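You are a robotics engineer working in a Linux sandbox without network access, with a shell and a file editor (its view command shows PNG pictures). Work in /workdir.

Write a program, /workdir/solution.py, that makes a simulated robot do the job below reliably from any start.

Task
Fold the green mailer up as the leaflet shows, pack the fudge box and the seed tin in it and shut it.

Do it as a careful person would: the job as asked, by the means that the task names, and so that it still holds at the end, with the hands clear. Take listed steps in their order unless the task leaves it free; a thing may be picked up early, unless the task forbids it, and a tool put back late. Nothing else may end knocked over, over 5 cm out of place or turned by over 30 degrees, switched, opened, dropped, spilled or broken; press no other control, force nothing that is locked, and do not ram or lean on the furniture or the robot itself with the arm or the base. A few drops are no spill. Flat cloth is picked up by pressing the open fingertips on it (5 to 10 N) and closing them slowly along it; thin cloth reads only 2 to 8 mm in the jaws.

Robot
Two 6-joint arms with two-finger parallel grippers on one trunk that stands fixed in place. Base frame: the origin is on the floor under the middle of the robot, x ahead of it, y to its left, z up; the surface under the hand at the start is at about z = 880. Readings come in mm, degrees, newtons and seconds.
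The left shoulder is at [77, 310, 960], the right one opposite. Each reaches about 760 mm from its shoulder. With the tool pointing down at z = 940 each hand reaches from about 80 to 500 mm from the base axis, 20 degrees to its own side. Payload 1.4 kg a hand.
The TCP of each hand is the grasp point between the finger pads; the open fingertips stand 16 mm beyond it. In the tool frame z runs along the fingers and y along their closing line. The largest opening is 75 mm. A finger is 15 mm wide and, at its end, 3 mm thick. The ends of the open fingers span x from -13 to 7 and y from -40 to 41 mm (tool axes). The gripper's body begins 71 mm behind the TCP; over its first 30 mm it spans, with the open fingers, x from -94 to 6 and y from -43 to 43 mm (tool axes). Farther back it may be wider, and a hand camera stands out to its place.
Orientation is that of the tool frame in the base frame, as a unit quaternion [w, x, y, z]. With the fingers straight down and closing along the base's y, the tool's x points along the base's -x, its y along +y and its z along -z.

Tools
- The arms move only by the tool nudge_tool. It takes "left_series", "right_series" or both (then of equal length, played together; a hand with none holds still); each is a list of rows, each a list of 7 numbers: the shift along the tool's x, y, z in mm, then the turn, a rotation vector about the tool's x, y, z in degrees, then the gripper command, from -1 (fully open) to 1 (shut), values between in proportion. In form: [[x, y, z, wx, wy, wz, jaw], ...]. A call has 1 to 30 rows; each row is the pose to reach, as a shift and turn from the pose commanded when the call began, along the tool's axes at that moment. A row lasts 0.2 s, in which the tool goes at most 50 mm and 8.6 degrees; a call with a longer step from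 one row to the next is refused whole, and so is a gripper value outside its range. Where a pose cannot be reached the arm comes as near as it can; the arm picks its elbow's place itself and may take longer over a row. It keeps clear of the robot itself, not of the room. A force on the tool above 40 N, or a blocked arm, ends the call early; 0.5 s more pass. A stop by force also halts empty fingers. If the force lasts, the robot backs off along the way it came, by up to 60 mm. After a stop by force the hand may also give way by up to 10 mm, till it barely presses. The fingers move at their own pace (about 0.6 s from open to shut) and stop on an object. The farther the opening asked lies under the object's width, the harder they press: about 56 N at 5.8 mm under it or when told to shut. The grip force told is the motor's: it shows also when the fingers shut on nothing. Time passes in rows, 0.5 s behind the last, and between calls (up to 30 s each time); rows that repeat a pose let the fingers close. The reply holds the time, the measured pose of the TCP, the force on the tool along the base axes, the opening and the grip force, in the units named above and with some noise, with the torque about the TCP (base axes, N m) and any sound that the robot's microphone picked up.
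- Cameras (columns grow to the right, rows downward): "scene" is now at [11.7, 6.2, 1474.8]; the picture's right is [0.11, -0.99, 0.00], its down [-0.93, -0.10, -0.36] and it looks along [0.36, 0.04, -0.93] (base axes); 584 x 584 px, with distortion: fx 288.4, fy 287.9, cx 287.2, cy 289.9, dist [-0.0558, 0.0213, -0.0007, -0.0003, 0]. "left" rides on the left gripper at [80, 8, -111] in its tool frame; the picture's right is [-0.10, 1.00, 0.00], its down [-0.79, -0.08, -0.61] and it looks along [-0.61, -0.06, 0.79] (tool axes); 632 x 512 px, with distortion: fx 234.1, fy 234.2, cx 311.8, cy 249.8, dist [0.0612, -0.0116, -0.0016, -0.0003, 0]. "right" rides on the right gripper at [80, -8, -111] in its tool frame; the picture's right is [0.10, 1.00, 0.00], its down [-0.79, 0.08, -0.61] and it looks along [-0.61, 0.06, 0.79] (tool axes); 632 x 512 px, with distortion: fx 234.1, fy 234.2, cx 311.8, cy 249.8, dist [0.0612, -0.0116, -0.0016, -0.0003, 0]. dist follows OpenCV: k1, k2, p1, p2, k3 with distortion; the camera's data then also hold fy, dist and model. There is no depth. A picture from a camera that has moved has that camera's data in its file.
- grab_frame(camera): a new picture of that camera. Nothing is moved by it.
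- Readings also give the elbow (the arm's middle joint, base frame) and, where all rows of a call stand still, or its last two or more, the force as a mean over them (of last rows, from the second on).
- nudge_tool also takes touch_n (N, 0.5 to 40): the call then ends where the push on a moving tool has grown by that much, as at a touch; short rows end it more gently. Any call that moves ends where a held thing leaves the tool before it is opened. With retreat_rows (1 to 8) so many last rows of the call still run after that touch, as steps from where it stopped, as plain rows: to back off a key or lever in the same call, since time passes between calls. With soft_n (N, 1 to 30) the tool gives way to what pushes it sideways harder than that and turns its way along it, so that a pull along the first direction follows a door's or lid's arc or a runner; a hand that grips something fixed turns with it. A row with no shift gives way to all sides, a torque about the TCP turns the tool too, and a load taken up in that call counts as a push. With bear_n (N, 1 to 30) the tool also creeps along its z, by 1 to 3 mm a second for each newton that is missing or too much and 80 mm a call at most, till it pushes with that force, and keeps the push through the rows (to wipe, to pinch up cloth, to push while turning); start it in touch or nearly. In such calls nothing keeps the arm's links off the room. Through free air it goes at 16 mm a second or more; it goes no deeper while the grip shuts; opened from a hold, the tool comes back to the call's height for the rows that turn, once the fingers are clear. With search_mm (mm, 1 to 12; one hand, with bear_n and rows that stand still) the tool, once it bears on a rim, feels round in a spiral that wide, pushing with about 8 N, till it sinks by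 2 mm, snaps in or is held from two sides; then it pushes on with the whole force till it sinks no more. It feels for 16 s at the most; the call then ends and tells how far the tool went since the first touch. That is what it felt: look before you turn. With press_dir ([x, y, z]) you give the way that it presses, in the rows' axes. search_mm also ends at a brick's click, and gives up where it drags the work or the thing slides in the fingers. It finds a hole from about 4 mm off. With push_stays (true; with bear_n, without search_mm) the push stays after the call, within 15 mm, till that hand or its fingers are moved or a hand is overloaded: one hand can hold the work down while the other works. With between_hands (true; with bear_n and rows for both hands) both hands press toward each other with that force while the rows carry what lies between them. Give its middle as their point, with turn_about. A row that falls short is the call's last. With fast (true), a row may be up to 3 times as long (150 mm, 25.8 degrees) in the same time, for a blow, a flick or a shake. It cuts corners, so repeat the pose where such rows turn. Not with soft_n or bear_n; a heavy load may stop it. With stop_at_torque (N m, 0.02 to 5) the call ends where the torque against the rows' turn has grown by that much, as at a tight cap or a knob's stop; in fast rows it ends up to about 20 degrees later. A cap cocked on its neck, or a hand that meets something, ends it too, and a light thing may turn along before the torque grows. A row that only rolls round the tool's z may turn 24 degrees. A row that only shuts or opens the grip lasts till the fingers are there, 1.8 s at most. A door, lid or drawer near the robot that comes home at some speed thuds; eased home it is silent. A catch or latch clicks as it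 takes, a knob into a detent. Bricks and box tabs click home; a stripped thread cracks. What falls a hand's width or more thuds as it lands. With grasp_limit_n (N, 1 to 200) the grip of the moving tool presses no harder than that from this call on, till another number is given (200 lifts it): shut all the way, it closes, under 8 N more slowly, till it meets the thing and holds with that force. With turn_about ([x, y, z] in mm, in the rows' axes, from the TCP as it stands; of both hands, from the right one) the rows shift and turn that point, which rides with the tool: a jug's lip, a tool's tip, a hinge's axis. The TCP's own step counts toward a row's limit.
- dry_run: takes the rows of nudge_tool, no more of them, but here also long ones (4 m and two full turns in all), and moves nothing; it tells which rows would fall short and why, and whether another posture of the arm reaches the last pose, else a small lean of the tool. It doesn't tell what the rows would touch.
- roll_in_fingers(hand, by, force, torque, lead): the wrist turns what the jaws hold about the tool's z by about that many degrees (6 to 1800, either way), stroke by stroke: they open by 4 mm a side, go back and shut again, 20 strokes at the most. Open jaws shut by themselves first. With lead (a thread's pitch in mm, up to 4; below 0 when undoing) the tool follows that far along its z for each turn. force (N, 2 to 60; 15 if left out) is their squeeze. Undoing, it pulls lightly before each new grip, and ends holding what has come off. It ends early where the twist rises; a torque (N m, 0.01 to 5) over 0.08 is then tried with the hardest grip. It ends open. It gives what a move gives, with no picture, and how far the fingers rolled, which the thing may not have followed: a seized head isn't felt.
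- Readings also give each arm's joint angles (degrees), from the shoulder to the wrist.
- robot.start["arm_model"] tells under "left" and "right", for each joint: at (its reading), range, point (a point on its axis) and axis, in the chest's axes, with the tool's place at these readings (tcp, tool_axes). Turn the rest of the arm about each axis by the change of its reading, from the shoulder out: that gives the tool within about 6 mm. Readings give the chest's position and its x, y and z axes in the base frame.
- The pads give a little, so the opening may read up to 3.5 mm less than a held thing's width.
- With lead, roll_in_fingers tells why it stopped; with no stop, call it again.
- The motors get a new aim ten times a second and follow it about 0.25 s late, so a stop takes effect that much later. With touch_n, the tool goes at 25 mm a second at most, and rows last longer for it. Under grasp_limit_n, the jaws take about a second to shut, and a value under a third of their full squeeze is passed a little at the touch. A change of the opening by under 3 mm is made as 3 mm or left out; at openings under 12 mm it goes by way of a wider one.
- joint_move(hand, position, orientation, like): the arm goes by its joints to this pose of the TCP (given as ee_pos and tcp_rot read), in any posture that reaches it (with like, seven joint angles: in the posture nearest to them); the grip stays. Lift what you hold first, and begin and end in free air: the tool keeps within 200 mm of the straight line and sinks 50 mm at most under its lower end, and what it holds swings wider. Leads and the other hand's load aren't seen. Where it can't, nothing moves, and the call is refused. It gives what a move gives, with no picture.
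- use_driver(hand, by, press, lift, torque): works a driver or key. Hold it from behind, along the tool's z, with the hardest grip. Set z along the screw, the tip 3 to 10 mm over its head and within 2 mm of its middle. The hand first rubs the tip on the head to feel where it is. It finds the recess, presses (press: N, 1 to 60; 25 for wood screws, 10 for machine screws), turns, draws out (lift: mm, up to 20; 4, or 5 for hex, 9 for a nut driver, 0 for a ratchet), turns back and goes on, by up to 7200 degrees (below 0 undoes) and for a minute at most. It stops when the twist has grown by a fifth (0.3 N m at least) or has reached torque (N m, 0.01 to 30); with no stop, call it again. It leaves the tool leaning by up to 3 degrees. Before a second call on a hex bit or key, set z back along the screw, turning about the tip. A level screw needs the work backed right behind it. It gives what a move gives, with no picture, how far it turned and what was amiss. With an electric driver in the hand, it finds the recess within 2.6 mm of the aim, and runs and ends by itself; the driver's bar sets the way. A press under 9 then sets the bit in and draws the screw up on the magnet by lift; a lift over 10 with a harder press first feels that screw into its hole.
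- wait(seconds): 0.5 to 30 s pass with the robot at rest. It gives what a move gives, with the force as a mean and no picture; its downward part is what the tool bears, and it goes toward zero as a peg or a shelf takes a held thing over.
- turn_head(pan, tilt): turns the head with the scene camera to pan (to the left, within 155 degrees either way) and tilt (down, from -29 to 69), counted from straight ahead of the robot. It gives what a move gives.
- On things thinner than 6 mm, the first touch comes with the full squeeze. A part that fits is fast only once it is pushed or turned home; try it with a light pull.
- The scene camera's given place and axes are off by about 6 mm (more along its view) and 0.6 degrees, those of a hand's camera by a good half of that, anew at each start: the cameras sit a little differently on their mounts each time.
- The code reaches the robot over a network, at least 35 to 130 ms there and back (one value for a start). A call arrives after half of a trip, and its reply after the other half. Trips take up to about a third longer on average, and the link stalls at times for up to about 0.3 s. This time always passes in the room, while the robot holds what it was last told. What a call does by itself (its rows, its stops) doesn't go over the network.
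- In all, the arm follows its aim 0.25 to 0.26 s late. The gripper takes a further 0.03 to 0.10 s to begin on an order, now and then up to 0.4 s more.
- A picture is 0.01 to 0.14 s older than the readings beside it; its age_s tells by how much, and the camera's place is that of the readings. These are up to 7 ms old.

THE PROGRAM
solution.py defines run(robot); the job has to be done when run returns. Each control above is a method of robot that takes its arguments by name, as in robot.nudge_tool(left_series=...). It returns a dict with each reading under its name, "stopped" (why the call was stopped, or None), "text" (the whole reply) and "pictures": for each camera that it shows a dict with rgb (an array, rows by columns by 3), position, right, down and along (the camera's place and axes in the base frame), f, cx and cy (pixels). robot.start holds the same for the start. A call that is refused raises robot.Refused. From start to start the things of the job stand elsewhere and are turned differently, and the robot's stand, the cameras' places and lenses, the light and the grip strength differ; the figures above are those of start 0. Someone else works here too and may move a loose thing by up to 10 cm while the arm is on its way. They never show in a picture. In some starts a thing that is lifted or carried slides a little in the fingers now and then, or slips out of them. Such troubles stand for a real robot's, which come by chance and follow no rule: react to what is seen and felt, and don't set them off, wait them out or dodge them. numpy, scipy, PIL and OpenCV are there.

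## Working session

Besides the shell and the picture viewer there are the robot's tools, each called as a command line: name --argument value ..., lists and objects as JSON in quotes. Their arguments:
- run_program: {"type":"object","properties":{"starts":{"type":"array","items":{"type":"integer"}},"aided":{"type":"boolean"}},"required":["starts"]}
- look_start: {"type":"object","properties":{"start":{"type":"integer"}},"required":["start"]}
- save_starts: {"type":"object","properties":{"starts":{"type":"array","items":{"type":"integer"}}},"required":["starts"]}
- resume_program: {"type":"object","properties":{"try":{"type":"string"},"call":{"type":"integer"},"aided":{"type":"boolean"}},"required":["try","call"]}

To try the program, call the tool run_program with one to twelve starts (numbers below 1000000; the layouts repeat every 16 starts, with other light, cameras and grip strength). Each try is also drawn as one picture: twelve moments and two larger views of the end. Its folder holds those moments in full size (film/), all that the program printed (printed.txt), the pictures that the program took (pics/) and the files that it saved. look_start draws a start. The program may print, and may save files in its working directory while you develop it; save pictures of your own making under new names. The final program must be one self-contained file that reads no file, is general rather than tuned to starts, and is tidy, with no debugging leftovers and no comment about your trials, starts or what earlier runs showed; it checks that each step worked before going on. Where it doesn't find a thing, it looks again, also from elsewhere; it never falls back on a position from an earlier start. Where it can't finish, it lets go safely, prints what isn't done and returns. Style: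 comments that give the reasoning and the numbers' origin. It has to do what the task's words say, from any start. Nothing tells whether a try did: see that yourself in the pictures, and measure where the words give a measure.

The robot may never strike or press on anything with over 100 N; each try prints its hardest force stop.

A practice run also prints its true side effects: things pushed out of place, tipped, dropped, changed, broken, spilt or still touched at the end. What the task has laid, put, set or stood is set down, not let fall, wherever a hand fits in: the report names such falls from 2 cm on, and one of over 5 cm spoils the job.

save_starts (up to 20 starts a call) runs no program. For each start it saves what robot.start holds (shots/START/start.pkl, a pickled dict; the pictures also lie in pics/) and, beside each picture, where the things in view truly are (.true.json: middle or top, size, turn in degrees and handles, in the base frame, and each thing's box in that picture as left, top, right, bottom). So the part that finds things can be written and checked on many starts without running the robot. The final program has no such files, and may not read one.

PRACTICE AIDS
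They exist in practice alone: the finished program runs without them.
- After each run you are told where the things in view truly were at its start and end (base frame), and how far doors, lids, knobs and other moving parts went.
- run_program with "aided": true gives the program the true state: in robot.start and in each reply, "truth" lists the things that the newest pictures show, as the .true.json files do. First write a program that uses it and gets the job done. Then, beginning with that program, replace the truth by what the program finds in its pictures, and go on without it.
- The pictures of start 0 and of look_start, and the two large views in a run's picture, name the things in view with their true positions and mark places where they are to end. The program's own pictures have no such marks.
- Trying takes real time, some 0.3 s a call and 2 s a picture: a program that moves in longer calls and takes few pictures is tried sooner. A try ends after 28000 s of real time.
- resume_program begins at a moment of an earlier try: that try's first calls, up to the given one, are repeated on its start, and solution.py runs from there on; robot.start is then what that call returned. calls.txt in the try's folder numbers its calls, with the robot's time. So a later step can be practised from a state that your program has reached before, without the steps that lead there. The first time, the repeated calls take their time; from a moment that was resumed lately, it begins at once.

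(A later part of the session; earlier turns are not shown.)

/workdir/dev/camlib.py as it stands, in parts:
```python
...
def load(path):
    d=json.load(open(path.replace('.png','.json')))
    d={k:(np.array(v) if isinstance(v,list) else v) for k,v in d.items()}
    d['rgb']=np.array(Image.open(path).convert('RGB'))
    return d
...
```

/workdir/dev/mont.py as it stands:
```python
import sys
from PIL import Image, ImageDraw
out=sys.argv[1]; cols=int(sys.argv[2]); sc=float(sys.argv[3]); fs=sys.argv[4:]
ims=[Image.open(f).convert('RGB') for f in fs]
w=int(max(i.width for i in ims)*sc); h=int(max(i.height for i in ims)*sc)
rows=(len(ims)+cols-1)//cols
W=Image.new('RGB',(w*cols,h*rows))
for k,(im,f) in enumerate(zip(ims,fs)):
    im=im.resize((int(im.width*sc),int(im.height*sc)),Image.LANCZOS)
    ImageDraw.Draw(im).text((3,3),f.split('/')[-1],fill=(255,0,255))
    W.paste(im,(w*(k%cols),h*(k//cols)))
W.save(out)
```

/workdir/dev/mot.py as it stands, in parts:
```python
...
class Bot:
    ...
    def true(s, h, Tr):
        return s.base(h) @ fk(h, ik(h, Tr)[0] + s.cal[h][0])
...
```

View /workdir/v/a.png

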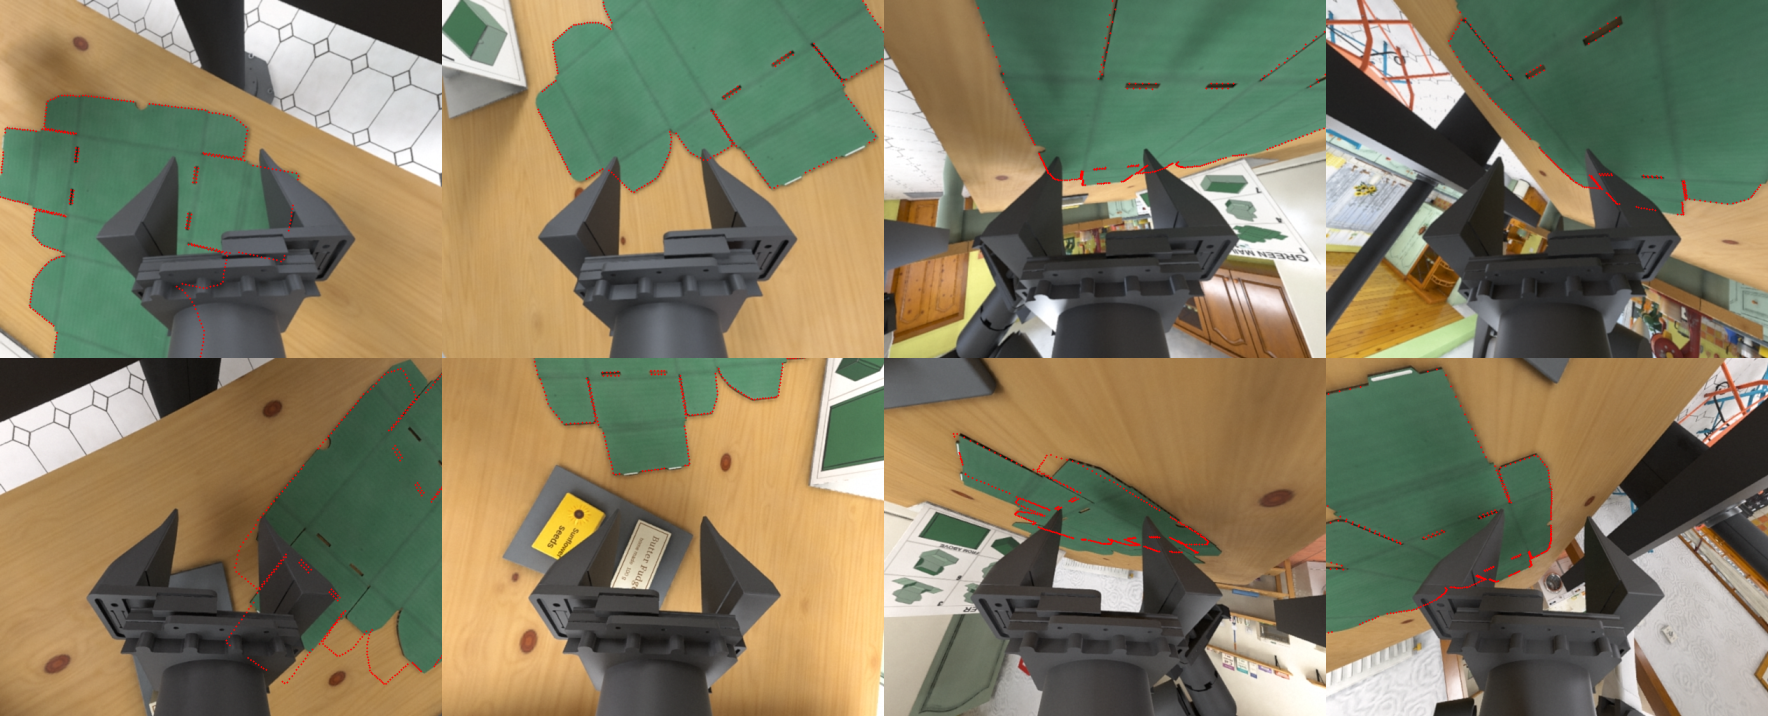

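```bash
cd /workdir/dev; wc -l *.py; cat kin.py mot.py
```

```text
   26 camlib.py
   27 e1.py
   26 e2.py
   28 fing.py
   67 fit0.py
   36 fit1.py
   66 kin.py
   12 mont.py
   85 mot.py
   44 plan_views.py
   33 probe1.py
   46 probe2.py
   53 setup.py
   12 t1.py
   19 t2.py
   22 tips.py
  181 vis.py
  783 total
import numpy as np
from scipy.spatial.transform import Rotation as Rot

def unit(v):
    v = np.asarray(v, float)
    return v / np.linalg.norm(v)

def rotv(axis, deg):
    return Rot.from_rotvec(unit(axis) * np.radians(deg)).as_matrix()

def pose(R, p):
    T = np.eye(4); T[:3, :3] = R; T[:3, 3] = p
    return T

def inv(T):
    return pose(T[:3, :3].T, -T[:3, :3].T @ T[:3, 3])

def quat2R(q):
    return Rot.from_quat([q[1], q[2], q[3], q[0]]).as_matrix()

def R2quat(R):
    q = Rot.from_matrix(R).as_quat()
    return [float(q[3]), float(q[0]), float(q[1]), float(q[2])]

def rvec(R):
    return np.degrees(Rot.from_matrix(R).as_rotvec())

SIDE = {'left': 1, 'right': -1}
LO = np.array([-148, -88, 2, -88, 2, -118.]); HI = np.array([173, 118, 175, 88, 178, 118.])

def fk(hand, q, links=False):
    s = SIDE[hand]
    pts = np.array([[60, 300*s, 919.1], [80, 300*s, 960], [80, 300*s, 1224], [325, 300*s, 1284], [399, 300*s, 1284], [434.3, 300*s, 1284]])
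    axs = np.array([[0, 0, -s], [0, 1, 0], [0, 1, 0], [0, 1, 0], [0, 0, s], [-s, 0, 0]], float)
    q0 = [0, 0, 90, 0, 90, 0]
    T = np.eye(4); P = []; A = []
    for p, a, v, v0 in zip(pts, axs, q, q0):
        P.append(T[:3, :3] @ p + T[:3, 3]); A.append(T[:3, :3] @ a)
        R = rotv(a, v - v0)
        T = T @ pose(R, p - R @ p)
    T = T @ pose(np.array([[0, 0, 1], [0, 1, 0], [-1, 0, 0.]]), [565.3, 300*s, 1240])
    return (T, np.array(P), np.array(A)) if links else T

def ik(hand, T):
    """joint angles (6) and the margin to the nearest limit in degrees (negative: out of reach)"""
    s = SIDE[hand]
    x, z, p = T[:3, 0], T[:3, 2], T[:3, 3]
    w = p - 44 * x - 166.3 * z - [60, 300 * s, 960]
    az = np.arctan2(w[1], w[0])
    e = np.array([np.cos(az), np.sin(az), 0]); n = np.array([-e[1], e[0], 0]); k = np.array([0, 0, 1.])
    pitch = np.arctan2(-z[2], z @ e)
    yaw = np.arcsin(np.clip(z @ n, -1, 1))
    r = np.hypot(w[0], w[1]) - 20 - 74 * np.cos(pitch); h = w[2] + 74 * np.sin(pitch)
    L1, L2 = 264., np.hypot(245, 60); D = np.hypot(r, h)
    c = (D * D - L1 * L1 - L2 * L2) / (2 * L1 * L2)
    bend = np.arccos(np.clip(c, -1, 1))
    q2 = np.arctan2(r, h) - np.arctan2(L2 * np.sin(bend), L1 + L2 * np.cos(bend))
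    q3 = bend + np.arctan2(60, 245)
    q4 = pitch - (q2 + q3 - np.pi / 2)
    d = e * np.cos(pitch) - k * np.sin(pitch)
    x0 = np.cross(n, d); y0 = np.cross(z, x0)
    roll = np.arctan2(x @ y0, x @ x0)
    q = np.degrees([-s * az, q2, q3, q4, np.pi / 2 + s * yaw, -s * roll])
    q[3] = (q[3] + 180) % 360 - 180
    m = min((q - LO).min(), (HI - q).min(), (L1 + L2 - D) / 1.5)
    return q, m

import time, pickle
np.set_printoptions(precision=1, suppress=True, linewidth=220)

def dT(x):
    return pose(Rot.from_rotvec(np.radians(x[3:])).as_matrix(), x[:3])

def tool(zdir, xhint):
    z = unit(zdir); x = unit(np.asarray(xhint, float) - z * (z @ xhint))
    return np.array([x, np.cross(z, x), z]).T

def between(A, B, t):
    return pose(A[:3, :3] @ Rot.from_rotvec(np.radians(rvec(A[:3, :3].T @ B[:3, :3])) * t).as_matrix(), A[:3, 3] + t * (B[:3, 3] - A[:3, 3]))

CAL0 = {'left': ([0.05,0.86,-0.06,0.03,0.29,2.86],[0.73,1.75,0.45,-0.27,0.38,0.19],[2.26,2.52,-1.53,0.28,-0.88,0]),
        'right': ([-0.64,1.09,-0.48,-1.06,-2.32,-1.17],[-3.04,-0.22,2.9,-0.26,-0.16,0],[-4.31,-2.61,-2.11,-0.46,-0.96,-0.02])}

class Bot:
    def __init__(s, robot, cal=CAL0):
        s.robot = robot; s.r = robot.start; s.cal = cal; s.n = 0; s.t0 = time.time(); s.ang = {}; s.truth = {}
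        s.cmd = {h: s.reading(h) for h in SIDE}
        s.jaw = {h: 1 - 2 * min(s.r[h + '_width'], 75) / 75 for h in SIDE}
        s.note(s.r)
    def reading(s, h):
        return pose(quat2R(s.r[h + '_tcp_rot']), s.r[h + '_ee_pos'])
    def base(s, h):
        B = pose(np.eye(3), [60, 300 * SIDE[h], 920])
        return B @ dT(s.cal[h][2]) @ inv(B)
    def true(s, h, Tr):
        return s.base(h) @ fk(h, ik(h, Tr)[0] + s.cal[h][0])
    def told(s, h, T):
        q, m = ik(h, inv(s.base(h)) @ T)
        if m < 0: print('   !! out of reach', h, q, m)
        return fk(h, q - s.cal[h][0])
    def aim(s, h): return s.true(h, s.cmd[h])
    def at(s, h): return s.true(h, s.reading(h))
    def note(s, r):
        s.fresh = {}
        for t in r.get('truth', []):
            s.truth[t['name']] = t
            if 'now' in t: s.ang[t['name'][13:]] = s.fresh[t['name'][13:]] = t['now']
    def call(s, name, **k):
        r = getattr(s.robot, name)(**k); s.n += 1; s.note(r)
        if 'left_ee_pos' in r: s.r = r
        return r
    def snap(s, *cams):
        return [s.call('grab_frame', camera=c)['pictures'][c] for c in cams]
    def rows(s, series, **opt):
        n = len(next(iter(series.values())))
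        for i in range(0, n, 30):
            k = {}
            for h, ser in series.items():
                A = inv(s.cmd[h]); k[h + '_series'] = [[*map(float, (A @ T)[:3, 3]), *map(float, rvec((A @ T)[:3, :3])), float(j)] for T, j in ser[i:i + 30]]
            r = s.call('nudge_tool', **k, **opt)
            extra = [l for l in r['text'].split('\n') if not l.startswith(('t:', 'left_', 'right_', 'chest', 'head')) and 'joints allow' not in l]
            if extra: print('   >>', extra)
            for h, ser in series.items():
                s.cmd[h], s.jaw[h] = ser[i:i + 30][-1]
                if r['stopped']: s.cmd[h] = s.reading(h)
            if r['stopped']: return r['stopped']
    def go(s, step=20, turn=7, hold=0, **kw):
        """kw: left=[waypoints], right=[...]; a waypoint is a true pose or (pose, jaw)."""
        paths = {h: kw.pop(h) for h in list(kw) if h in SIDE}
        series = {}
        for h, way in paths.items():
            A, j = s.aim(h), s.jaw[h]; ser = []
            for w in way:
                B, j = w if isinstance(w, tuple) else (w, j)
                n = int(max(1, np.ceil(np.linalg.norm(B[:3, 3] - A[:3, 3]) / step), np.ceil(np.linalg.norm(rvec(A[:3, :3].T @ B[:3, :3])) / turn)))
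                ser += [(s.told(h, between(A, B, (i + 1) / n)), j) for i in range(n)]; A = B
            series[h] = ser
        n = max(map(len, series.values())) + hold
        for h in series: series[h] += [series[h][-1]] * (n - len(series[h]))
        return s.rows(series, **kw)
    def say(s, label, M=np.eye(4)):
        Mi = inv(M); out = ''
        for h in SIDE:
            tip = lambda T: (Mi @ T @ [0, 0, 16, 1])[:3]
            out += f" {h[0]}:{tip(s.at(h))} d{tip(s.aim(h)) - tip(s.at(h))} F{Mi[:3, :3] @ s.r[h + '_force']} w{s.r[h + '_width']}"
        m = s.truth.get('green mailer', {})
        short = lambda n: ''.join(w[0] for w in n.split()).upper()
        print(f"[{s.n} {s.r['t']}s {time.time() - s.t0:.0f}] {label}{out}\n      M {m.get('centre')} {m.get('yaw')} {m.get('tilt')} " + ' '.join(f"{short(n)}={a:.0f}" for n, a in sorted(s.fresh.items()) if abs(a) > 0.5))

def tipped(R, p):
    return pose(R, np.asarray(p, float) - 16 * R[:, 2])
```

```bash
cd /workdir/dev; cat vis.py setup.py e2.py
```

```text
import cv2
from scipy.ndimage import map_coordinates, gaussian_filter
from scipy.optimize import least_squares

CARD = 2.9

def make_panels():
    def both(half): return half + [(-u, v) for u, v in half[::-1]]
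    P = {'base': (None, None, None, both([(108.4, -66.5), (108.4, 66.5)]), ()),
         'front': ('base', (0, -66.5), (-1, 0), both([(10.5, -131), (105, -131), (105, -66.5)]), (0, 4)),
         'back': ('base', (0, 66.5), (1, 0), both([(105, 66.5), (105, 131.5)]), ()),
         'lid': ('back', (0, 131.5), (1, 0), both([(97.3, 131.5), (97.3, 261.5)]), ()),
         'flap': ('lid', (0, 261.5), (1, 0), both([(91.7, 261.5), (91.7, 301), (86, 315), (71, 322)]), (0, 3, 6))}
    for side, s in (('L', -1), ('R', 1)):
        half = {'front ear': ('front', 105, [(105, -129.3), (143, -126.3), (167, -112.7), (167, -69.7), (105, -69.7)], (0, 1, 2, 3)),
                'back ear': ('back', 105, [(105, 69.7), (167, 69.7), (167, 113), (143, 126.7), (105, 129.6)], (0, 1, 2, 3)),
                'outer': ('base', 108.4, [(108.4, -67.6), (173.4, -67.6), (173.4, 67.6), (108.4, 67.6)], (0, 2)),
                'top': ('outer ' + side, 173.4, [(173.4, -63.3), (180, -63.3), (180, 63.3), (173.4, 63.3)], ()),
                'inner': ('top ' + side, 180, [(180, -63), (243.2, -60.4), (243.2, 60.4), (180, 63)], (0, 1, 2)),
                'wing': ('lid', 97.3, [(97.3, 135.3), (112, 139.7), (125.2, 149.7), (136, 162.5), (152.5, 189.5), (152.5, 236.7), (97.3, 255.6)], (0, 1, 2, 3, 4, 5))}
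        for name, (parent, u, outline, cut) in half.items():
            P[name + ' ' + side] = (parent, (s * u, 0), (0, -s), [(s * a, b) for a, b in outline], cut)
    return P
PANELS = make_panels()

def frames(angles):
    F = {}
    for name, (parent, pivot, axis, _, _) in PANELS.items():
        if parent is None: F[name] = np.eye(4); continue
        R = rotv([*axis, 0], angles.get(name, 0.)); p = np.array([*pivot, 0.])
        F[name] = F[parent] @ pose(R, p - R @ p)
    return F

def apply(T, X):
    return np.asarray(X, float) @ T[:3, :3].T + T[:3, 3]

def flat_edges(step=5):
    """points on the flat blank's cut edges (top face), with their outward normals"""
    P, N = [], []
    lines = []
    for name, (_, _, _, poly, cut) in PANELS.items():
        poly = np.array(poly, float)
        lines += [(poly[i], poly[(i + 1) % len(poly)], poly.mean(0)) for i in cut]
    for su in (-1, 1):
        for sv in (-1, 1):
            lines += [(np.array([su * u, sv * 21.5]), np.array([su * u, sv * 49]), np.array([su * c, 0])) for u, c in ((99.4, 0), (104.4, 200))]
    for a, b, inner in lines:
        L = np.linalg.norm(b - a); n = np.array([b[1] - a[1], a[0] - b[0]]) / L; n *= np.sign(n @ (a - inner))
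        for t in np.linspace(3, L - 3, max(2, int(L / step))):
            p = a + (b - a) * t / L
            if abs(p[0]) > 243 and 20 < abs(p[1]) < 50: continue
            P.append([*p, CARD / 2]); N.append([*n, 0])
    return np.array(P), np.array(N)
FLAT = flat_edges()

class View:
    def __init__(s, pic):
        s.rgb = pic['rgb']; s.pic = pic
        U, _, V = np.linalg.svd(np.array([pic['right'], pic['down'], pic['along']], float).T)
        s.told = pose(U @ V, pic['position']); s.T = s.told
        s.K = np.array([[pic['f'], 0, pic['cx']], [0, pic['fy'], pic['cy']], [0, 0, 1.]]); s.dist = np.array(pic['dist'], float)
        f = s.rgb.astype(np.float32)
        s.green = gaussian_filter((f[..., 1] - f[..., 0]) / (f[..., 1] + f[..., 0] + 20), 0.6)
    def project(s, X, T=None):
        T = s.T if T is None else T
        c = (np.asarray(X, float) - T[:3, 3]) @ T[:3, :3]
        z = np.maximum(c[..., 2], 1e-3); x, y = c[..., 0] / z, c[..., 1] / z
        k1, k2, p1, p2, k3 = s.dist; r2 = np.minimum(x * x + y * y, 4)
        g = 1 + r2 * (k1 + r2 * (k2 + r2 * k3))
        return np.stack([s.K[0, 0] * (x * g + 2 * p1 * x * y + p2 * (r2 + 2 * x * x)) + s.K[0, 2],
                         s.K[1, 1] * (y * g + p1 * (r2 + 2 * y * y) + 2 * p2 * x * y) + s.K[1, 2]], -1)
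    def sample(s, image, X, outside=0.):
        px = s.project(X).astype(np.float32)
        return cv2.remap(image, px[..., 0], px[..., 1], cv2.INTER_LINEAR, borderValue=outside)
    def edges(s, a, n, reach):
        """green-to-wood steps along the image normals n from the pixels a"""
        t = np.arange(-reach - 3, reach + 3.01, 0.5); q = a[:, None] + n[:, None] * t[None, :, None]
        v = map_coordinates(s.green, [q[..., 1], q[..., 0]], order=1, cval=np.nan)
        ok = (v[:, :-12] > 0.08) & (np.minimum(v[:, 12:], v[:, 9:-3]) < -0.045)
        d = np.nan_to_num(np.where(ok, v[:, 4:-8] - v[:, 8:-4], 0)); t = t[6:-6]
        k = (d * (1 - 0.3 * np.abs(t) / reach)).argmax(1); r = np.arange(len(a))
        good = (d[r, k] > 0.05) & (k > 0) & (k < len(t) - 1); k = np.clip(k, 1, len(t) - 2)
        bend = d[r, k - 1] - 2 * d[r, k] + d[r, k + 1]
        off = t[k] + 0.5 * np.clip(0.5 * (d[r, k - 1] - d[r, k + 1]) / np.where(np.abs(bend) > 1e-9, bend, 1), -.5, .5)
        return a + n * off[:, None], good

def flat_pose(x, y, yaw, z):
    return pose(rotv([0, 0, 1], yaw), [x, y, z])

def yaw_of(T):
    return np.degrees(np.arctan2(T[1, 0], T[0, 0]))

def search_blank(view, z, centre, half, yaws, cell=4.):
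    """best match of the flat blank's shape in the picture laid on the table: (score, pose)"""
    n = int((half + 360) / cell); g = np.arange(-n, n + 1) * cell
    X, Y = np.meshgrid(centre[0] + g, centre[1] + g)
    seen = view.sample(view.green, np.stack([X, Y, 0 * X + z], -1))
    seen = (seen > 0.08).astype(np.float32) - (seen < -0.06)
    m = int(360 / cell); best = (-1, None)
    for yaw in yaws:
        shape = np.zeros((2 * m + 1, 2 * m + 1), np.uint8); R = rotv([0, 0, 1], yaw)[:2, :2]
        for _, _, _, poly, _ in PANELS.values():
            cv2.fillPoly(shape, [np.round((np.array(poly) @ R.T / cell + m) * 16).astype(np.int32)], 1, shift=4)
        mask = 2. * shape - cv2.dilate(shape, np.ones((15, 15)))
        score = cv2.matchTemplate(seen, mask.astype(np.float32), cv2.TM_CCORR) / np.abs(mask).sum()
        _, top, _, (i, j) = cv2.minMaxLoc(score)
        if top > best[0]: best = (top, flat_pose(centre[0] + g[i + m], centre[1] + g[j + m], yaw, z))
    return best

def match_flat(view, M, T, reach):
    X = apply(M, FLAT[0]); N = FLAT[1] @ M[:3, :3].T
    a = view.project(X, T); t = view.project(X + np.cross(N, [0, 0, 1]), T) - a
    n = np.stack([t[:, 1], -t[:, 0]], 1) / (np.linalg.norm(t, axis=1, keepdims=True) + 1e-9)
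    n *= np.sign(((view.project(X + N, T) - a) * n).sum(1))[:, None]
    e, good = view.edges(a, n, reach)
    good &= (X - T[:3, 3]) @ T[:3, 2] > 30
    return FLAT[0][good], e[good], n[good]

def fit_camera(view, M, T, reaches=(14, 8, 4, 3)):
    """the camera's pose relative to the flat blank at M, beginning from T; also the matches"""
    x = np.zeros(6)
    for reach in reaches:
        P, e, n = match_flat(view, M, T @ dT(x), reach); X = apply(M, P)
        miss = lambda x: np.concatenate([((view.project(X, T @ dT(x)) - e) * n).sum(1), x / [15, 15, 15, 4, 4, 4]])
        fit = least_squares(miss, x, loss='cauchy', f_scale=max(reach / 5, 0.5)); x = fit.x
    keep = np.abs(fit.fun[:-6]) < 1.2
    return T @ dT(x), (P[keep], e[keep], n[keep])

TIPS = np.array([[5, -40.25, 15], [5, 40.25, 15]])

def find_tips(views, mount):
    colour = np.mean([np.abs(v.rgb[..., 1].astype(np.float32) - v.rgb[..., 0]) for v in views], 0); out = []
    for a in views[0].project(TIPS, mount):
        x0, y0 = np.round(a).astype(int) - 16
        w = cv2.resize(colour[y0:y0 + 33, x0:x0 + 33], None, fx=4, fy=4, interpolation=cv2.INTER_LINEAR)
        _, lab = cv2.connectedComponents((w < 0.5 * (np.percentile(w, 5) + np.percentile(w, 70))).astype(np.uint8))
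        ys, xs = np.nonzero(lab == np.bincount(lab[lab > 0]).argmax())
        out.append([x0 + (xs[ys < ys.min() + 8].mean() + .5) / 4 - .5, y0 + ys.min() / 4 - .5])
    return np.array(out)

def mount_of(hand):
    s = SIDE[hand]
    U, _, V = np.linalg.svd(np.array([[-0.0975 * s, -0.7873, -0.6088], [0.9952, -0.0768 * s, -0.06 * s], [0.0005 * s, -0.6118, 0.791]]))
    return pose(U @ V, [80.5, 7.7 * s, -111.3])

def arm_base(hand, x):
    B = pose(np.eye(3), [60, 300 * SIDE[hand], 920])
    return B @ dT(x) @ inv(B)

CAL_PRIOR = np.array([1, 1.5, 1.5, 2, 2, 2] + [2, 2, 2, .35, .35, .35] + [3, 3, 3, .8, .8, .5])

def calibrate(shots, M, scene):
    """shots: hand -> [(view, joint angles, told mount)]"""
    obs = {}
    for h, lst in shots.items():
        obs[h] = []
        for view, q, mount in lst:
            _, found = search_blank(view, M[2, 3], M[:2, 3], 70, yaw_of(M) + np.arange(-8, 8.1, 2))
            T, match = fit_camera(view, M, M @ inv(found) @ view.T)
            print('   view', h, len(match[0]))
            if len(match[0]) > 40: obs[h].append((view, q, mount, match))
    tips = {h: find_tips([s[0] for s in lst], lst[0][2]) for h, lst in shots.items()}
    Ts, sm = fit_camera(scene, M, scene.told)
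    def unpack(x):
        return {h: (x[18 * i:18 * i + 6], x[18 * i + 6:18 * i + 12], x[18 * i + 12:18 * i + 18]) for i, h in enumerate(SIDE)}, \
            flat_pose(M[0, 3] + x[42], M[1, 3] + x[43], yaw_of(M) + x[44], M[2, 3] + x[45]), scene.told @ dT(x[36:42])
    def miss(x):
        cal, Mx, Tscene = unpack(x)
        out = [x / np.concatenate([CAL_PRIOR, CAL_PRIOR, [4, 4, 6, .5, .5, .5], [50, 50, 10, 30]])]
        for h in SIDE:
            for view, q, mount, (P, e, n) in obs[h]:
                T = arm_base(h, cal[h][2]) @ fk(h, q + cal[h][0]) @ mount @ dT(cal[h][1])
                out.append(((view.project(apply(Mx, P), T) - e) * n).sum(1) / 2.)
            view, _, mount = shots[h][0]
            out.append((view.project(TIPS, mount @ dT(cal[h][1])) - tips[h]).ravel() / 0.6)
        out.append(((scene.project(apply(Mx, sm[0]), Tscene) - sm[1]) * sm[2]).sum(1) / 1.5)
        return np.concatenate(out)
    fit = least_squares(miss, np.zeros(46))
    print('   calibration rms', 2 * np.sqrt(np.mean(fit.fun[46:] ** 2)))
    return unpack(fit.x)

DOWN = np.diag([-1., 1, -1])
VIEWS = [[4, 40, 100, 63, 65, 29], [-15, 54, 67, 64, 50, 63], [34, 10, 147, -20, 83, -22], [20, 51, 69, 78, 60, -85]]
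MIRROR = np.diag([1., -1, 1, 1])

def mirrored(T):
    return MIRROR @ T @ MIRROR

def swing(b, **goals):
    """free-air move by the joints, both arms together"""
    q = {h: (ik(h, b.cmd[h])[0], ik(h, b.told(h, g[0] if isinstance(g, tuple) else g))[0]) for h, g in goals.items()}
    for n in range(2, 60):
        t = (1 - np.cos(np.pi * np.arange(n + 1) / n)) / 2; t = 0.6 * t + 0.4 * np.arange(n + 1) / n
        way = {h: [fk(h, a + (c - a) * u) for u in t] for h, (a, c) in q.items()}
        if all(np.linalg.norm(B[:3, 3] - A[:3, 3]) < 75 and np.linalg.norm(rvec(A[:3, :3].T @ B[:3, :3])) < 20 for w in way.values() for A, B in zip(w, w[1:])): break
    jaw = {h: g[1] if isinstance(g, tuple) else b.jaw[h] for h, g in goals.items()}
    return b.rows({h: [(T, jaw[h]) for T in w[1:]] for h, w in way.items()}, fast=True)

PARK = {'left': pose(DOWN, [300, 480, 970]), 'right': pose(DOWN, [270, -380, 980])}

def look_flat(b, z=741.45):
    v = View(b.snap('scene')[0])
    sc, M = search_blank(v, z, [400, 150], 350, np.arange(-180, 180, 5), cell=8.)
    sc, M = search_blank(v, z, M[:2, 3], 30, yaw_of(M) + np.arange(-4, 4.1, 1), cell=3.)
    print('   blank', sc, M[:3, 3], yaw_of(M))
    return v, M

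def setup(b, goal):
    b.cal = {h: (np.zeros(6),) * 3 for h in SIDE}
    swing(b, left=PARK['left'], right=PARK['right'])
    v, M = look_flat(b)
    if goal is not None:
        G = goal(M)
        grip = pose(np.array([[0, 1, 0], [-1, 0, 0], [0, 0, 1.]]) @ np.diag([1., -1, -1]), [0, 0, 17.5])
        up = lambda T, d: pose(np.eye(3), [0, 0, d]) @ T
        swing(b, left=up(M @ grip, 35))
        b.go(left=[up(M @ grip, -15)], step=5, touch_n=6); b.say('touch')
        dz = b.at('left')[2, 3] - (M @ grip)[2, 3] - 6
        b.go(left=[up(M @ grip, dz), up(G @ grip, dz)], step=12, turn=4); b.say('dragged')
        b.go(left=[up(G @ grip, 10), up(G @ grip, 60)]); swing(b, left=PARK['left'])
        v, M = look_flat(b); print('   wanted', G[:3, 3], yaw_of(G))
    shots = {h: [] for h in SIDE}
    for q in VIEWS:
        T = pose(np.eye(3), [0, M[1, 3] * 0.6, 0]) @ fk('left', q); U = pose(np.eye(3), [0, M[1, 3] * 0.6, 0]) @ mirrored(fk('left', q))
        for k in range(30):
            if ik('right', U)[1] > 4: break
            U = pose(np.eye(3), [-5, -5, 0]) @ U
        swing(b, left=T, right=U); b.say('view')
        for h in SIDE:
            view = View(b.snap(h)[0]); shots[h].append((view, ik(h, view.told @ inv(mount_of(h)))[0], mount_of(h)))
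    b.cal, M, b.scene = calibrate(shots, M, v)
    print('CAL', {h: [c.round(2).tolist() for c in b.cal[h]] for h in SIDE}, M[:3, 3].round(2).tolist(), round(yaw_of(M), 2), (inv(v.told) @ b.scene).round(5).tolist())
    return M

def run(robot):
    b = Bot(robot)
    key = int(b.truth['green mailer']['centre'][0]); lean = {352: 10, 484: 25, 440: 40, 466: 55}[key]
    M = setup(b, lambda M: flat_pose(410, max(M[1, 3], 130), -85, M[2, 3])) @ pose(np.eye(3), [0, 0, -CARD / 2])
    def P(z, x, p): return M @ tipped(tool(z, x), p)
    c, s = np.cos(np.radians(lean)), np.sin(np.radians(lean))
    zl, xl = [0.6, 0, -1], [0, -1., 0]
    zr, xr = [0, s, -c], [1., 0, 0]
    swing(b, left=(P(zl, xl, [-50, 30, 40]), 1), right=(P(zr, xr, [50, -143, 40]), 1))
    b.go(left=[P(zl, xl, [-50, 30, 10]), P(zl, xl, [-50, 30, 3]), P(zl, xl, [-50, 30, -7])], right=[P(zr, xr, [50, -143, 8]), P(zr, xr, [50, -143, 3]), P(zr, xr, [50, -143, -2])], step=15); b.say('down', M)
    b.go(right=[P(zr, xr, [50, -128, -2])], step=4); b.say('edge', M)
    def arc(a, r, off=3): return [50, -66.5 - r * np.cos(np.radians(a)) - off * np.sin(np.radians(a)), 1.5 + r * np.sin(np.radians(a)) - off * np.cos(np.radians(a))]
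    for a in [10, 25, 45]:
        b.go(right=[P(zr, xr, arc(a, 62, 0))], step=4); b.say(f'arc {a}', M)
        if a == 25: b.snap('right')
    b.go(right=[P(zr, xr, [50, -150, 35])], step=15, hold=1); b.say('release', M)
    if b.ang.get('front wall', 0) < 5: return
    b.go(right=[P(zr, xr, [50, -150, 2]), P(zr, xr, [50, -115, 2])], step=15); b.say('under', M)
    zr = [-0.3, 0.2, -1]
    for a in {10: [70, 110], 25: [90, 130], 40: [100, 150], 55: [120, 170]}[lean]:
        way = [P(zr, xr, arc(c, 52, 5)) for c in range(50, a + 1, 10)]
        b.go(right=way, step=15); b.say(f'fold {a}', M)
        b.go(right=way[::-2] + [P(zr, xr, [50, -130, 30])], step=25); b.say('release', M)
    b.call('wait', seconds=4); b.say('waited', M)
    b.snap('right')
```

View /workdir/start0/pics/000_scene.png

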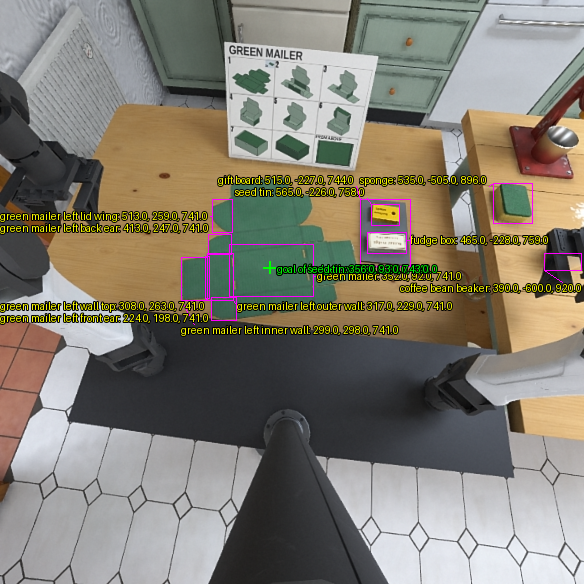

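```bash
cd /workdir/runs; ls; ls 006_start0; cat 006_start0/calls.txt | cut -c1-150; cut -c1-260 006_start0/printed.txt | head -70
```

```text
002_start0
003_start0
003_start12
004_start0
005_start0
006_start0
006_start12
006_start13
006_start4
calls.txt
film
film.png
pics
printed.txt
solution.py
1 1.0 s nudge_tool
2 1.1 s grab_frame
3 3.6 s nudge_tool
4 6.0 s nudge_tool
5 8.0 s nudge_tool
6 9.4 s nudge_tool
7 11.6 s nudge_tool
8 11.7 s grab_frame
9 13.7 s nudge_tool
10 13.8 s grab_frame
11 13.9 s grab_frame
12 15.3 s nudge_tool
13 15.4 s grab_frame
14 15.4 s grab_frame
15 18.3 s nudge_tool
16 18.4 s grab_frame
17 18.4 s grab_frame
18 20.2 s nudge_tool
19 20.2 s grab_frame
20 20.3 s grab_frame
21 23.7 s nudge_tool
22 25.3 s nudge_tool
23 26.7 s nudge_tool
24 28.1 s nudge_tool
25 29.7 s nudge_tool
26 29.8 s grab_frame
27 31.6 s nudge_tool
28 33.0 s nudge_tool
   blank 0.9308975731620271 [355.   94.  741.5] -76.0
   >> ["stopped in row 9 (left hand): the force on the tool changed by as much as was asked; the commanded pose now lies on the row's line, as far along as the tool got"]
[4 6.0s 17] touch l:[353.7  92.6 744.5] d[0. 0. 0.] F[ 3.3 -1.1  1.3] w75.0 r:[ 269.3 -379.7  964. ] d[ 0.7 -0.3 -0. ] F[ 1.5 -0.4 -0.3] w75.0
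      M [352.0, 92.0, 741.0] -76.0 0 
[5 8.0s 29] dragged l:[399.2 127.7 743.1] d[10.8  2.3 -4.6] F[-4.7  0.4  5.8] w75.0 r:[ 269.3 -379.7  964.1] d[ 0.7 -0.3 -0.1] F[ 1.  -0.7 -0.1] w75.0
      M [372.0, 107.0, 741.0] -77.0 0 
   blank 0.9382953074072421 [376.  107.  741.5] -77.0
   wanted [410.  130.  741.5] -85.0
[9 13.7s 44] view l:[318.9 250.9 817.9] d[ 1.5 -1.5 -1.7] F[0.4 0.9 1.3] w75.0 r:[ 317.4 -123.   817.2] d[ 3.  2. -1.] F[-4.9 -1.7  0.7] w75.0
      M [373.0, 107.0, 742.0] -77.0 0 
[12 15.3s 49] view l:[520.7 338.5 855.1] d[ 0.6 -3.1 -0.6] F[ 4.5  1.7 -0.3] w75.0 r:[ 519.2 -207.9  854.1] d[2.2 0.9 0.3] F[0.4 0.2 0.9] w75.0
      M [373.0, 107.0, 742.0] -77.0 0 
[15 18.3s 60] view l:[356.3 156.5 801.7] d[0.7 0.3 0.5] F[ 3.  -0.9 -1.6] w75.0 r:[353.6 -28.6 799.8] d[3.4 0.2 2.4] F[ 2.7  1.3 -0.7] w75.0
      M [373.0, 107.0, 742.0] -77.0 0 
[18 20.2s 69] view l:[404.3 184.  816.4] d[-0.5 -1.5 -1. ] F[-5.4  1.1  0.5] w75.0 r:[402.1 -55.2 814.5] d[1.7 1.1 0.9] F[4.6 0.5 1.3] w75.0
      M [373.0, 107.0, 742.0] -77.0 0 
   view left 253
   view left 135
   view left 212
   view left 158
   view right 171
   view right 117
   view right 239
   view right 182
   calibration rms 0.6031464555587392
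CAL {'left': [[-0.14, 0.2, -0.21, 0.34, 0.37, 3.05], [1.71, 2.08, -1.56, -0.3, 0.08, 0.22], [2.81, -0.01, -1.78, 0.26, -0.63, 0.04]], 'right': [[-0.42, 1.33, -0.68, -0.86, -2.34, -1.17], [-4.08, -0.68, 2.73, -0.3, 0.09, -0.06], [-1.39, -0.01, 1.35, -0.39, -1.2
   >> ["right hand out of reach, approached as far as the arm can: row 8 (row 8: the arm would meet the robot's body; short by 13.0 mm and 3.0 degrees)"]
[22 25.3s 89] down l:[-49.7  29.4  -1.1] d[-0.3  0.6 -5.9] F[-5.1 -1.1  9.6] w0.0 r:[  53.3 -136.8   -1.6] d[-3.3 -6.2 -0.4] F[-0.3  1.9  0.4] w0.0
      M [373.0, 107.0, 741.0] -77.0 0 
[23 26.7s 96] edge l:[-48.9  30.1  -1. ] d[-1.1 -0.1 -6. ] F[-3.7 -1.6  8.9] w0.0 r:[  55.3 -127.4   -3.2] d[-5.3 -0.6  1.2] F[ 3.3 -3.5  1. ] w0.0
      M [374.0, 106.0, 741.0] -76.0 0 
[24 28.1s 102] arc 10 l:[-48.5  30.5  -1. ] d[-1.5 -0.5 -6. ] F[-3.5 -0.7  8.5] w0.0 r:[  53.5 -122.8    8.2] d[-3.5 -4.7  4.1] F[-0.8  0.3 -2.9] w0.0
      M [375.0, 106.0, 741.0] -76.0 0 
[25 29.7s 109] arc 25 l:[-48.5  30.5  -1.1] d[-1.5 -0.5 -5.9] F[-3.6 -0.4  9.6] w0.0 r:[  53.5 -117.5   22.8] d[-3.5 -5.2  4.9] F[-0.1  0.3 -2. ] w0.0
      M [375.0, 106.0, 741.0] -76.0 0 
[27 31.6s 120] arc 45 l:[-48.5  30.5  -1.1] d[-1.5 -0.5 -5.9] F[-2.8 -1.1 10.6] w0.0 r:[  53.6 -102.7   41. ] d[-3.6 -7.6  4.4] F[ 1.3 -2.3 -0.4] w0.0
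      M [375.0, 106.0, 741.0] -76.0 0 
[28 33.0s 126] release l:[-48.5  30.5  -1. ] d[-1.5 -0.5 -6. ] F[-2.9 -0.6  9.7] w0.0 r:[  55.  -142.5   32.2] d[-5.  -7.5  2.8] F[-3.2  2.9 -1.1] w0.0
      M [375.0, 106.0, 741.0] -76.0 0 
```

```bash
cd /workdir; python3 -c "
import json,glob
for f in sorted(glob.glob('shots/0/pics/*.true.json')):
    print(f)
    d=json.load(open(f))
    for t in (d if isinstance(d,list) else d.get('things',d)):
        print({k:v for k,v in t.items() if k!='box'})
    break
" | cut -c1-330
```

```text
shots/0/pics/000_left.true.json
{'name': 'green mailer', 'centre': [352.0, 92.0, 741.0], 'size': [216.0, 133.0, 3.0], 'yaw': -76.0, 'tilt': 0, 'foot_top_z': [740.0, 743.0]}
{'name': 'fudge box', 'centre': [465.0, -228.0, 759.0], 'size': [105.0, 50.0, 20.0], 'yaw': 94.0, 'tilt': 0, 'foot_top_z': [749.0, 769.0]}
{'name': 'green mailer inside', 'top': [356.0, 93.0, 743.0], 'size': [172.0, 106.0], 'yaw': -76.0}
{'name': 'seed tin', 'centre': [565.0, -226.0, 758.0], 'size': [80.0, 52.0, 19.0], 'yaw': 87.0, 'tilt': 0, 'foot_top_z': [749.0, 768.0]}
{'name': 'coffee bean beaker', 'centre': [390.0, -600.0, 920.0], 'size': [72.0, 72.0, 80.0], 'yaw': 90.0, 'tilt': 0, 'foot_top_z': [880.0, 960.0]}
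{'name': 'sponge', 'centre': [535.0, -505.0, 896.0], 'corners': [[489.0, -533.0, 883.0], [579.0, -536.0, 883.0], [581.0, -477.0, 883.0], [491.0, -473.0, 897.0]], 'top_z': 912.0}
{'name': 'green mailer left inner wall', 'centre': [299.0, 298.0, 741.0], 'handles': [[293.0, 321.0, 741.0]], 'moves': 'turns', 'axis': [0.97, 0.25, 0.0], 'pivot': [307.0, 267.0, 741.0], 'now': 0.0, 'shut_open': [90.0, 0.0]}
{'name': 'green mailer left wall top', 'centre': [308.0, 263.0, 741.0], 'moves': 'turns', 'axis': [0.97, 0.25, 0.0], 'pivot': [309.0, 260.0, 741.0], 'now': 0.0, 'shut_open': [90.0, 0.0]}
{'name': 'green mailer left outer wall', 'centre': [317.0, 229.0, 741.0], 'moves': 'turns', 'axis': [0.97, 0.25, 0.0], 'pivot': [325.0, 197.0, 741.0], 'now': 0.0, 'shut_open': [90.0, 0.0]}
{'name': 'green mailer left back ear', 'centre': [413.0, 247.0, 741.0], 'handles': [[403.0, 270.0, 741.0]], 'moves': 'turns', 'axis': [0.97, 0.25, 0.0], 'pivot': [423.0, 219.0, 741.0], 'now': 0.0, 'shut_open': [90.0, 0.0]}
{'name': 'green mailer left front ear', 'centre': [224.0, 198.0, 741.0], 'handles': [[222.0, 223.0, 741.0]], 'moves': 'turns', 'axis': [0.97, 0.25, 0.0], 'pivot': [229.0, 169.0, 741.0], 'now': -0.0, 'shut_open': [90.0, 0.0]}
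{'name': 'green mailer left lid wing', 'centre': [513.0, 259.0, 741.0], 'handles': [[521.0, 286.0, 741.0]], 'moves': 'turns', 'axis': [0.97, 0.25, 0.0], 'pivot': [517.0, 235.0, 741.0], 'now': 0.0, 'shut_open': [90.0, 0.0]}
{'name': 'gift board', 'centre': [515.0, -227.0, 744.0], 'size': [140.0, 220.0, 9.0], 'yaw': 91.0, 'tilt': 0, 'foot_top_z': [740.0, 749.0]}
```

```bash
cd /workdir/runs/006_start0; ls pics film; python3 ../../dev/mont.py /workdir/v/a.png 2 1 pics/*026*right.png $(ls film/* | tail -3)
```

```text
film:
00_0s.png
01_1s.png
02_1s.png
03_8s.png
04_12s.png
05_12s.png
06_18s.png
07_18s.png
08_24s.png
09_30s.png
10_30s.png
11_33s.png

pics:
000_left.json
000_left.png
000_right.json
000_right.png
000_scene.json
000_scene.png
002_scene.json
002_scene.png
009_scene.json
009_scene.png
011_left.json
011_left.png
012_right.json
012_right.png
014_left.json
014_left.png
015_right.json
015_right.png
018_left.json
018_left.png
019_right.json
019_right.png
021_left.json
021_left.png
022_right.json
022_right.png
030_right.json
030_right.pngTraceback (most recent call last):
  File "/workdir/runs/006_start0/../../dev/mont.py", line 4, in <module>
    ims=[Image.open(f).convert('RGB') for f in fs]
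         ~~~~~~~~~~^^^
    fp = builtins.open(filename, "rb")
FileNotFoundError: [Errno 2] No such file or directory: 'pics/*026*right.png'
```

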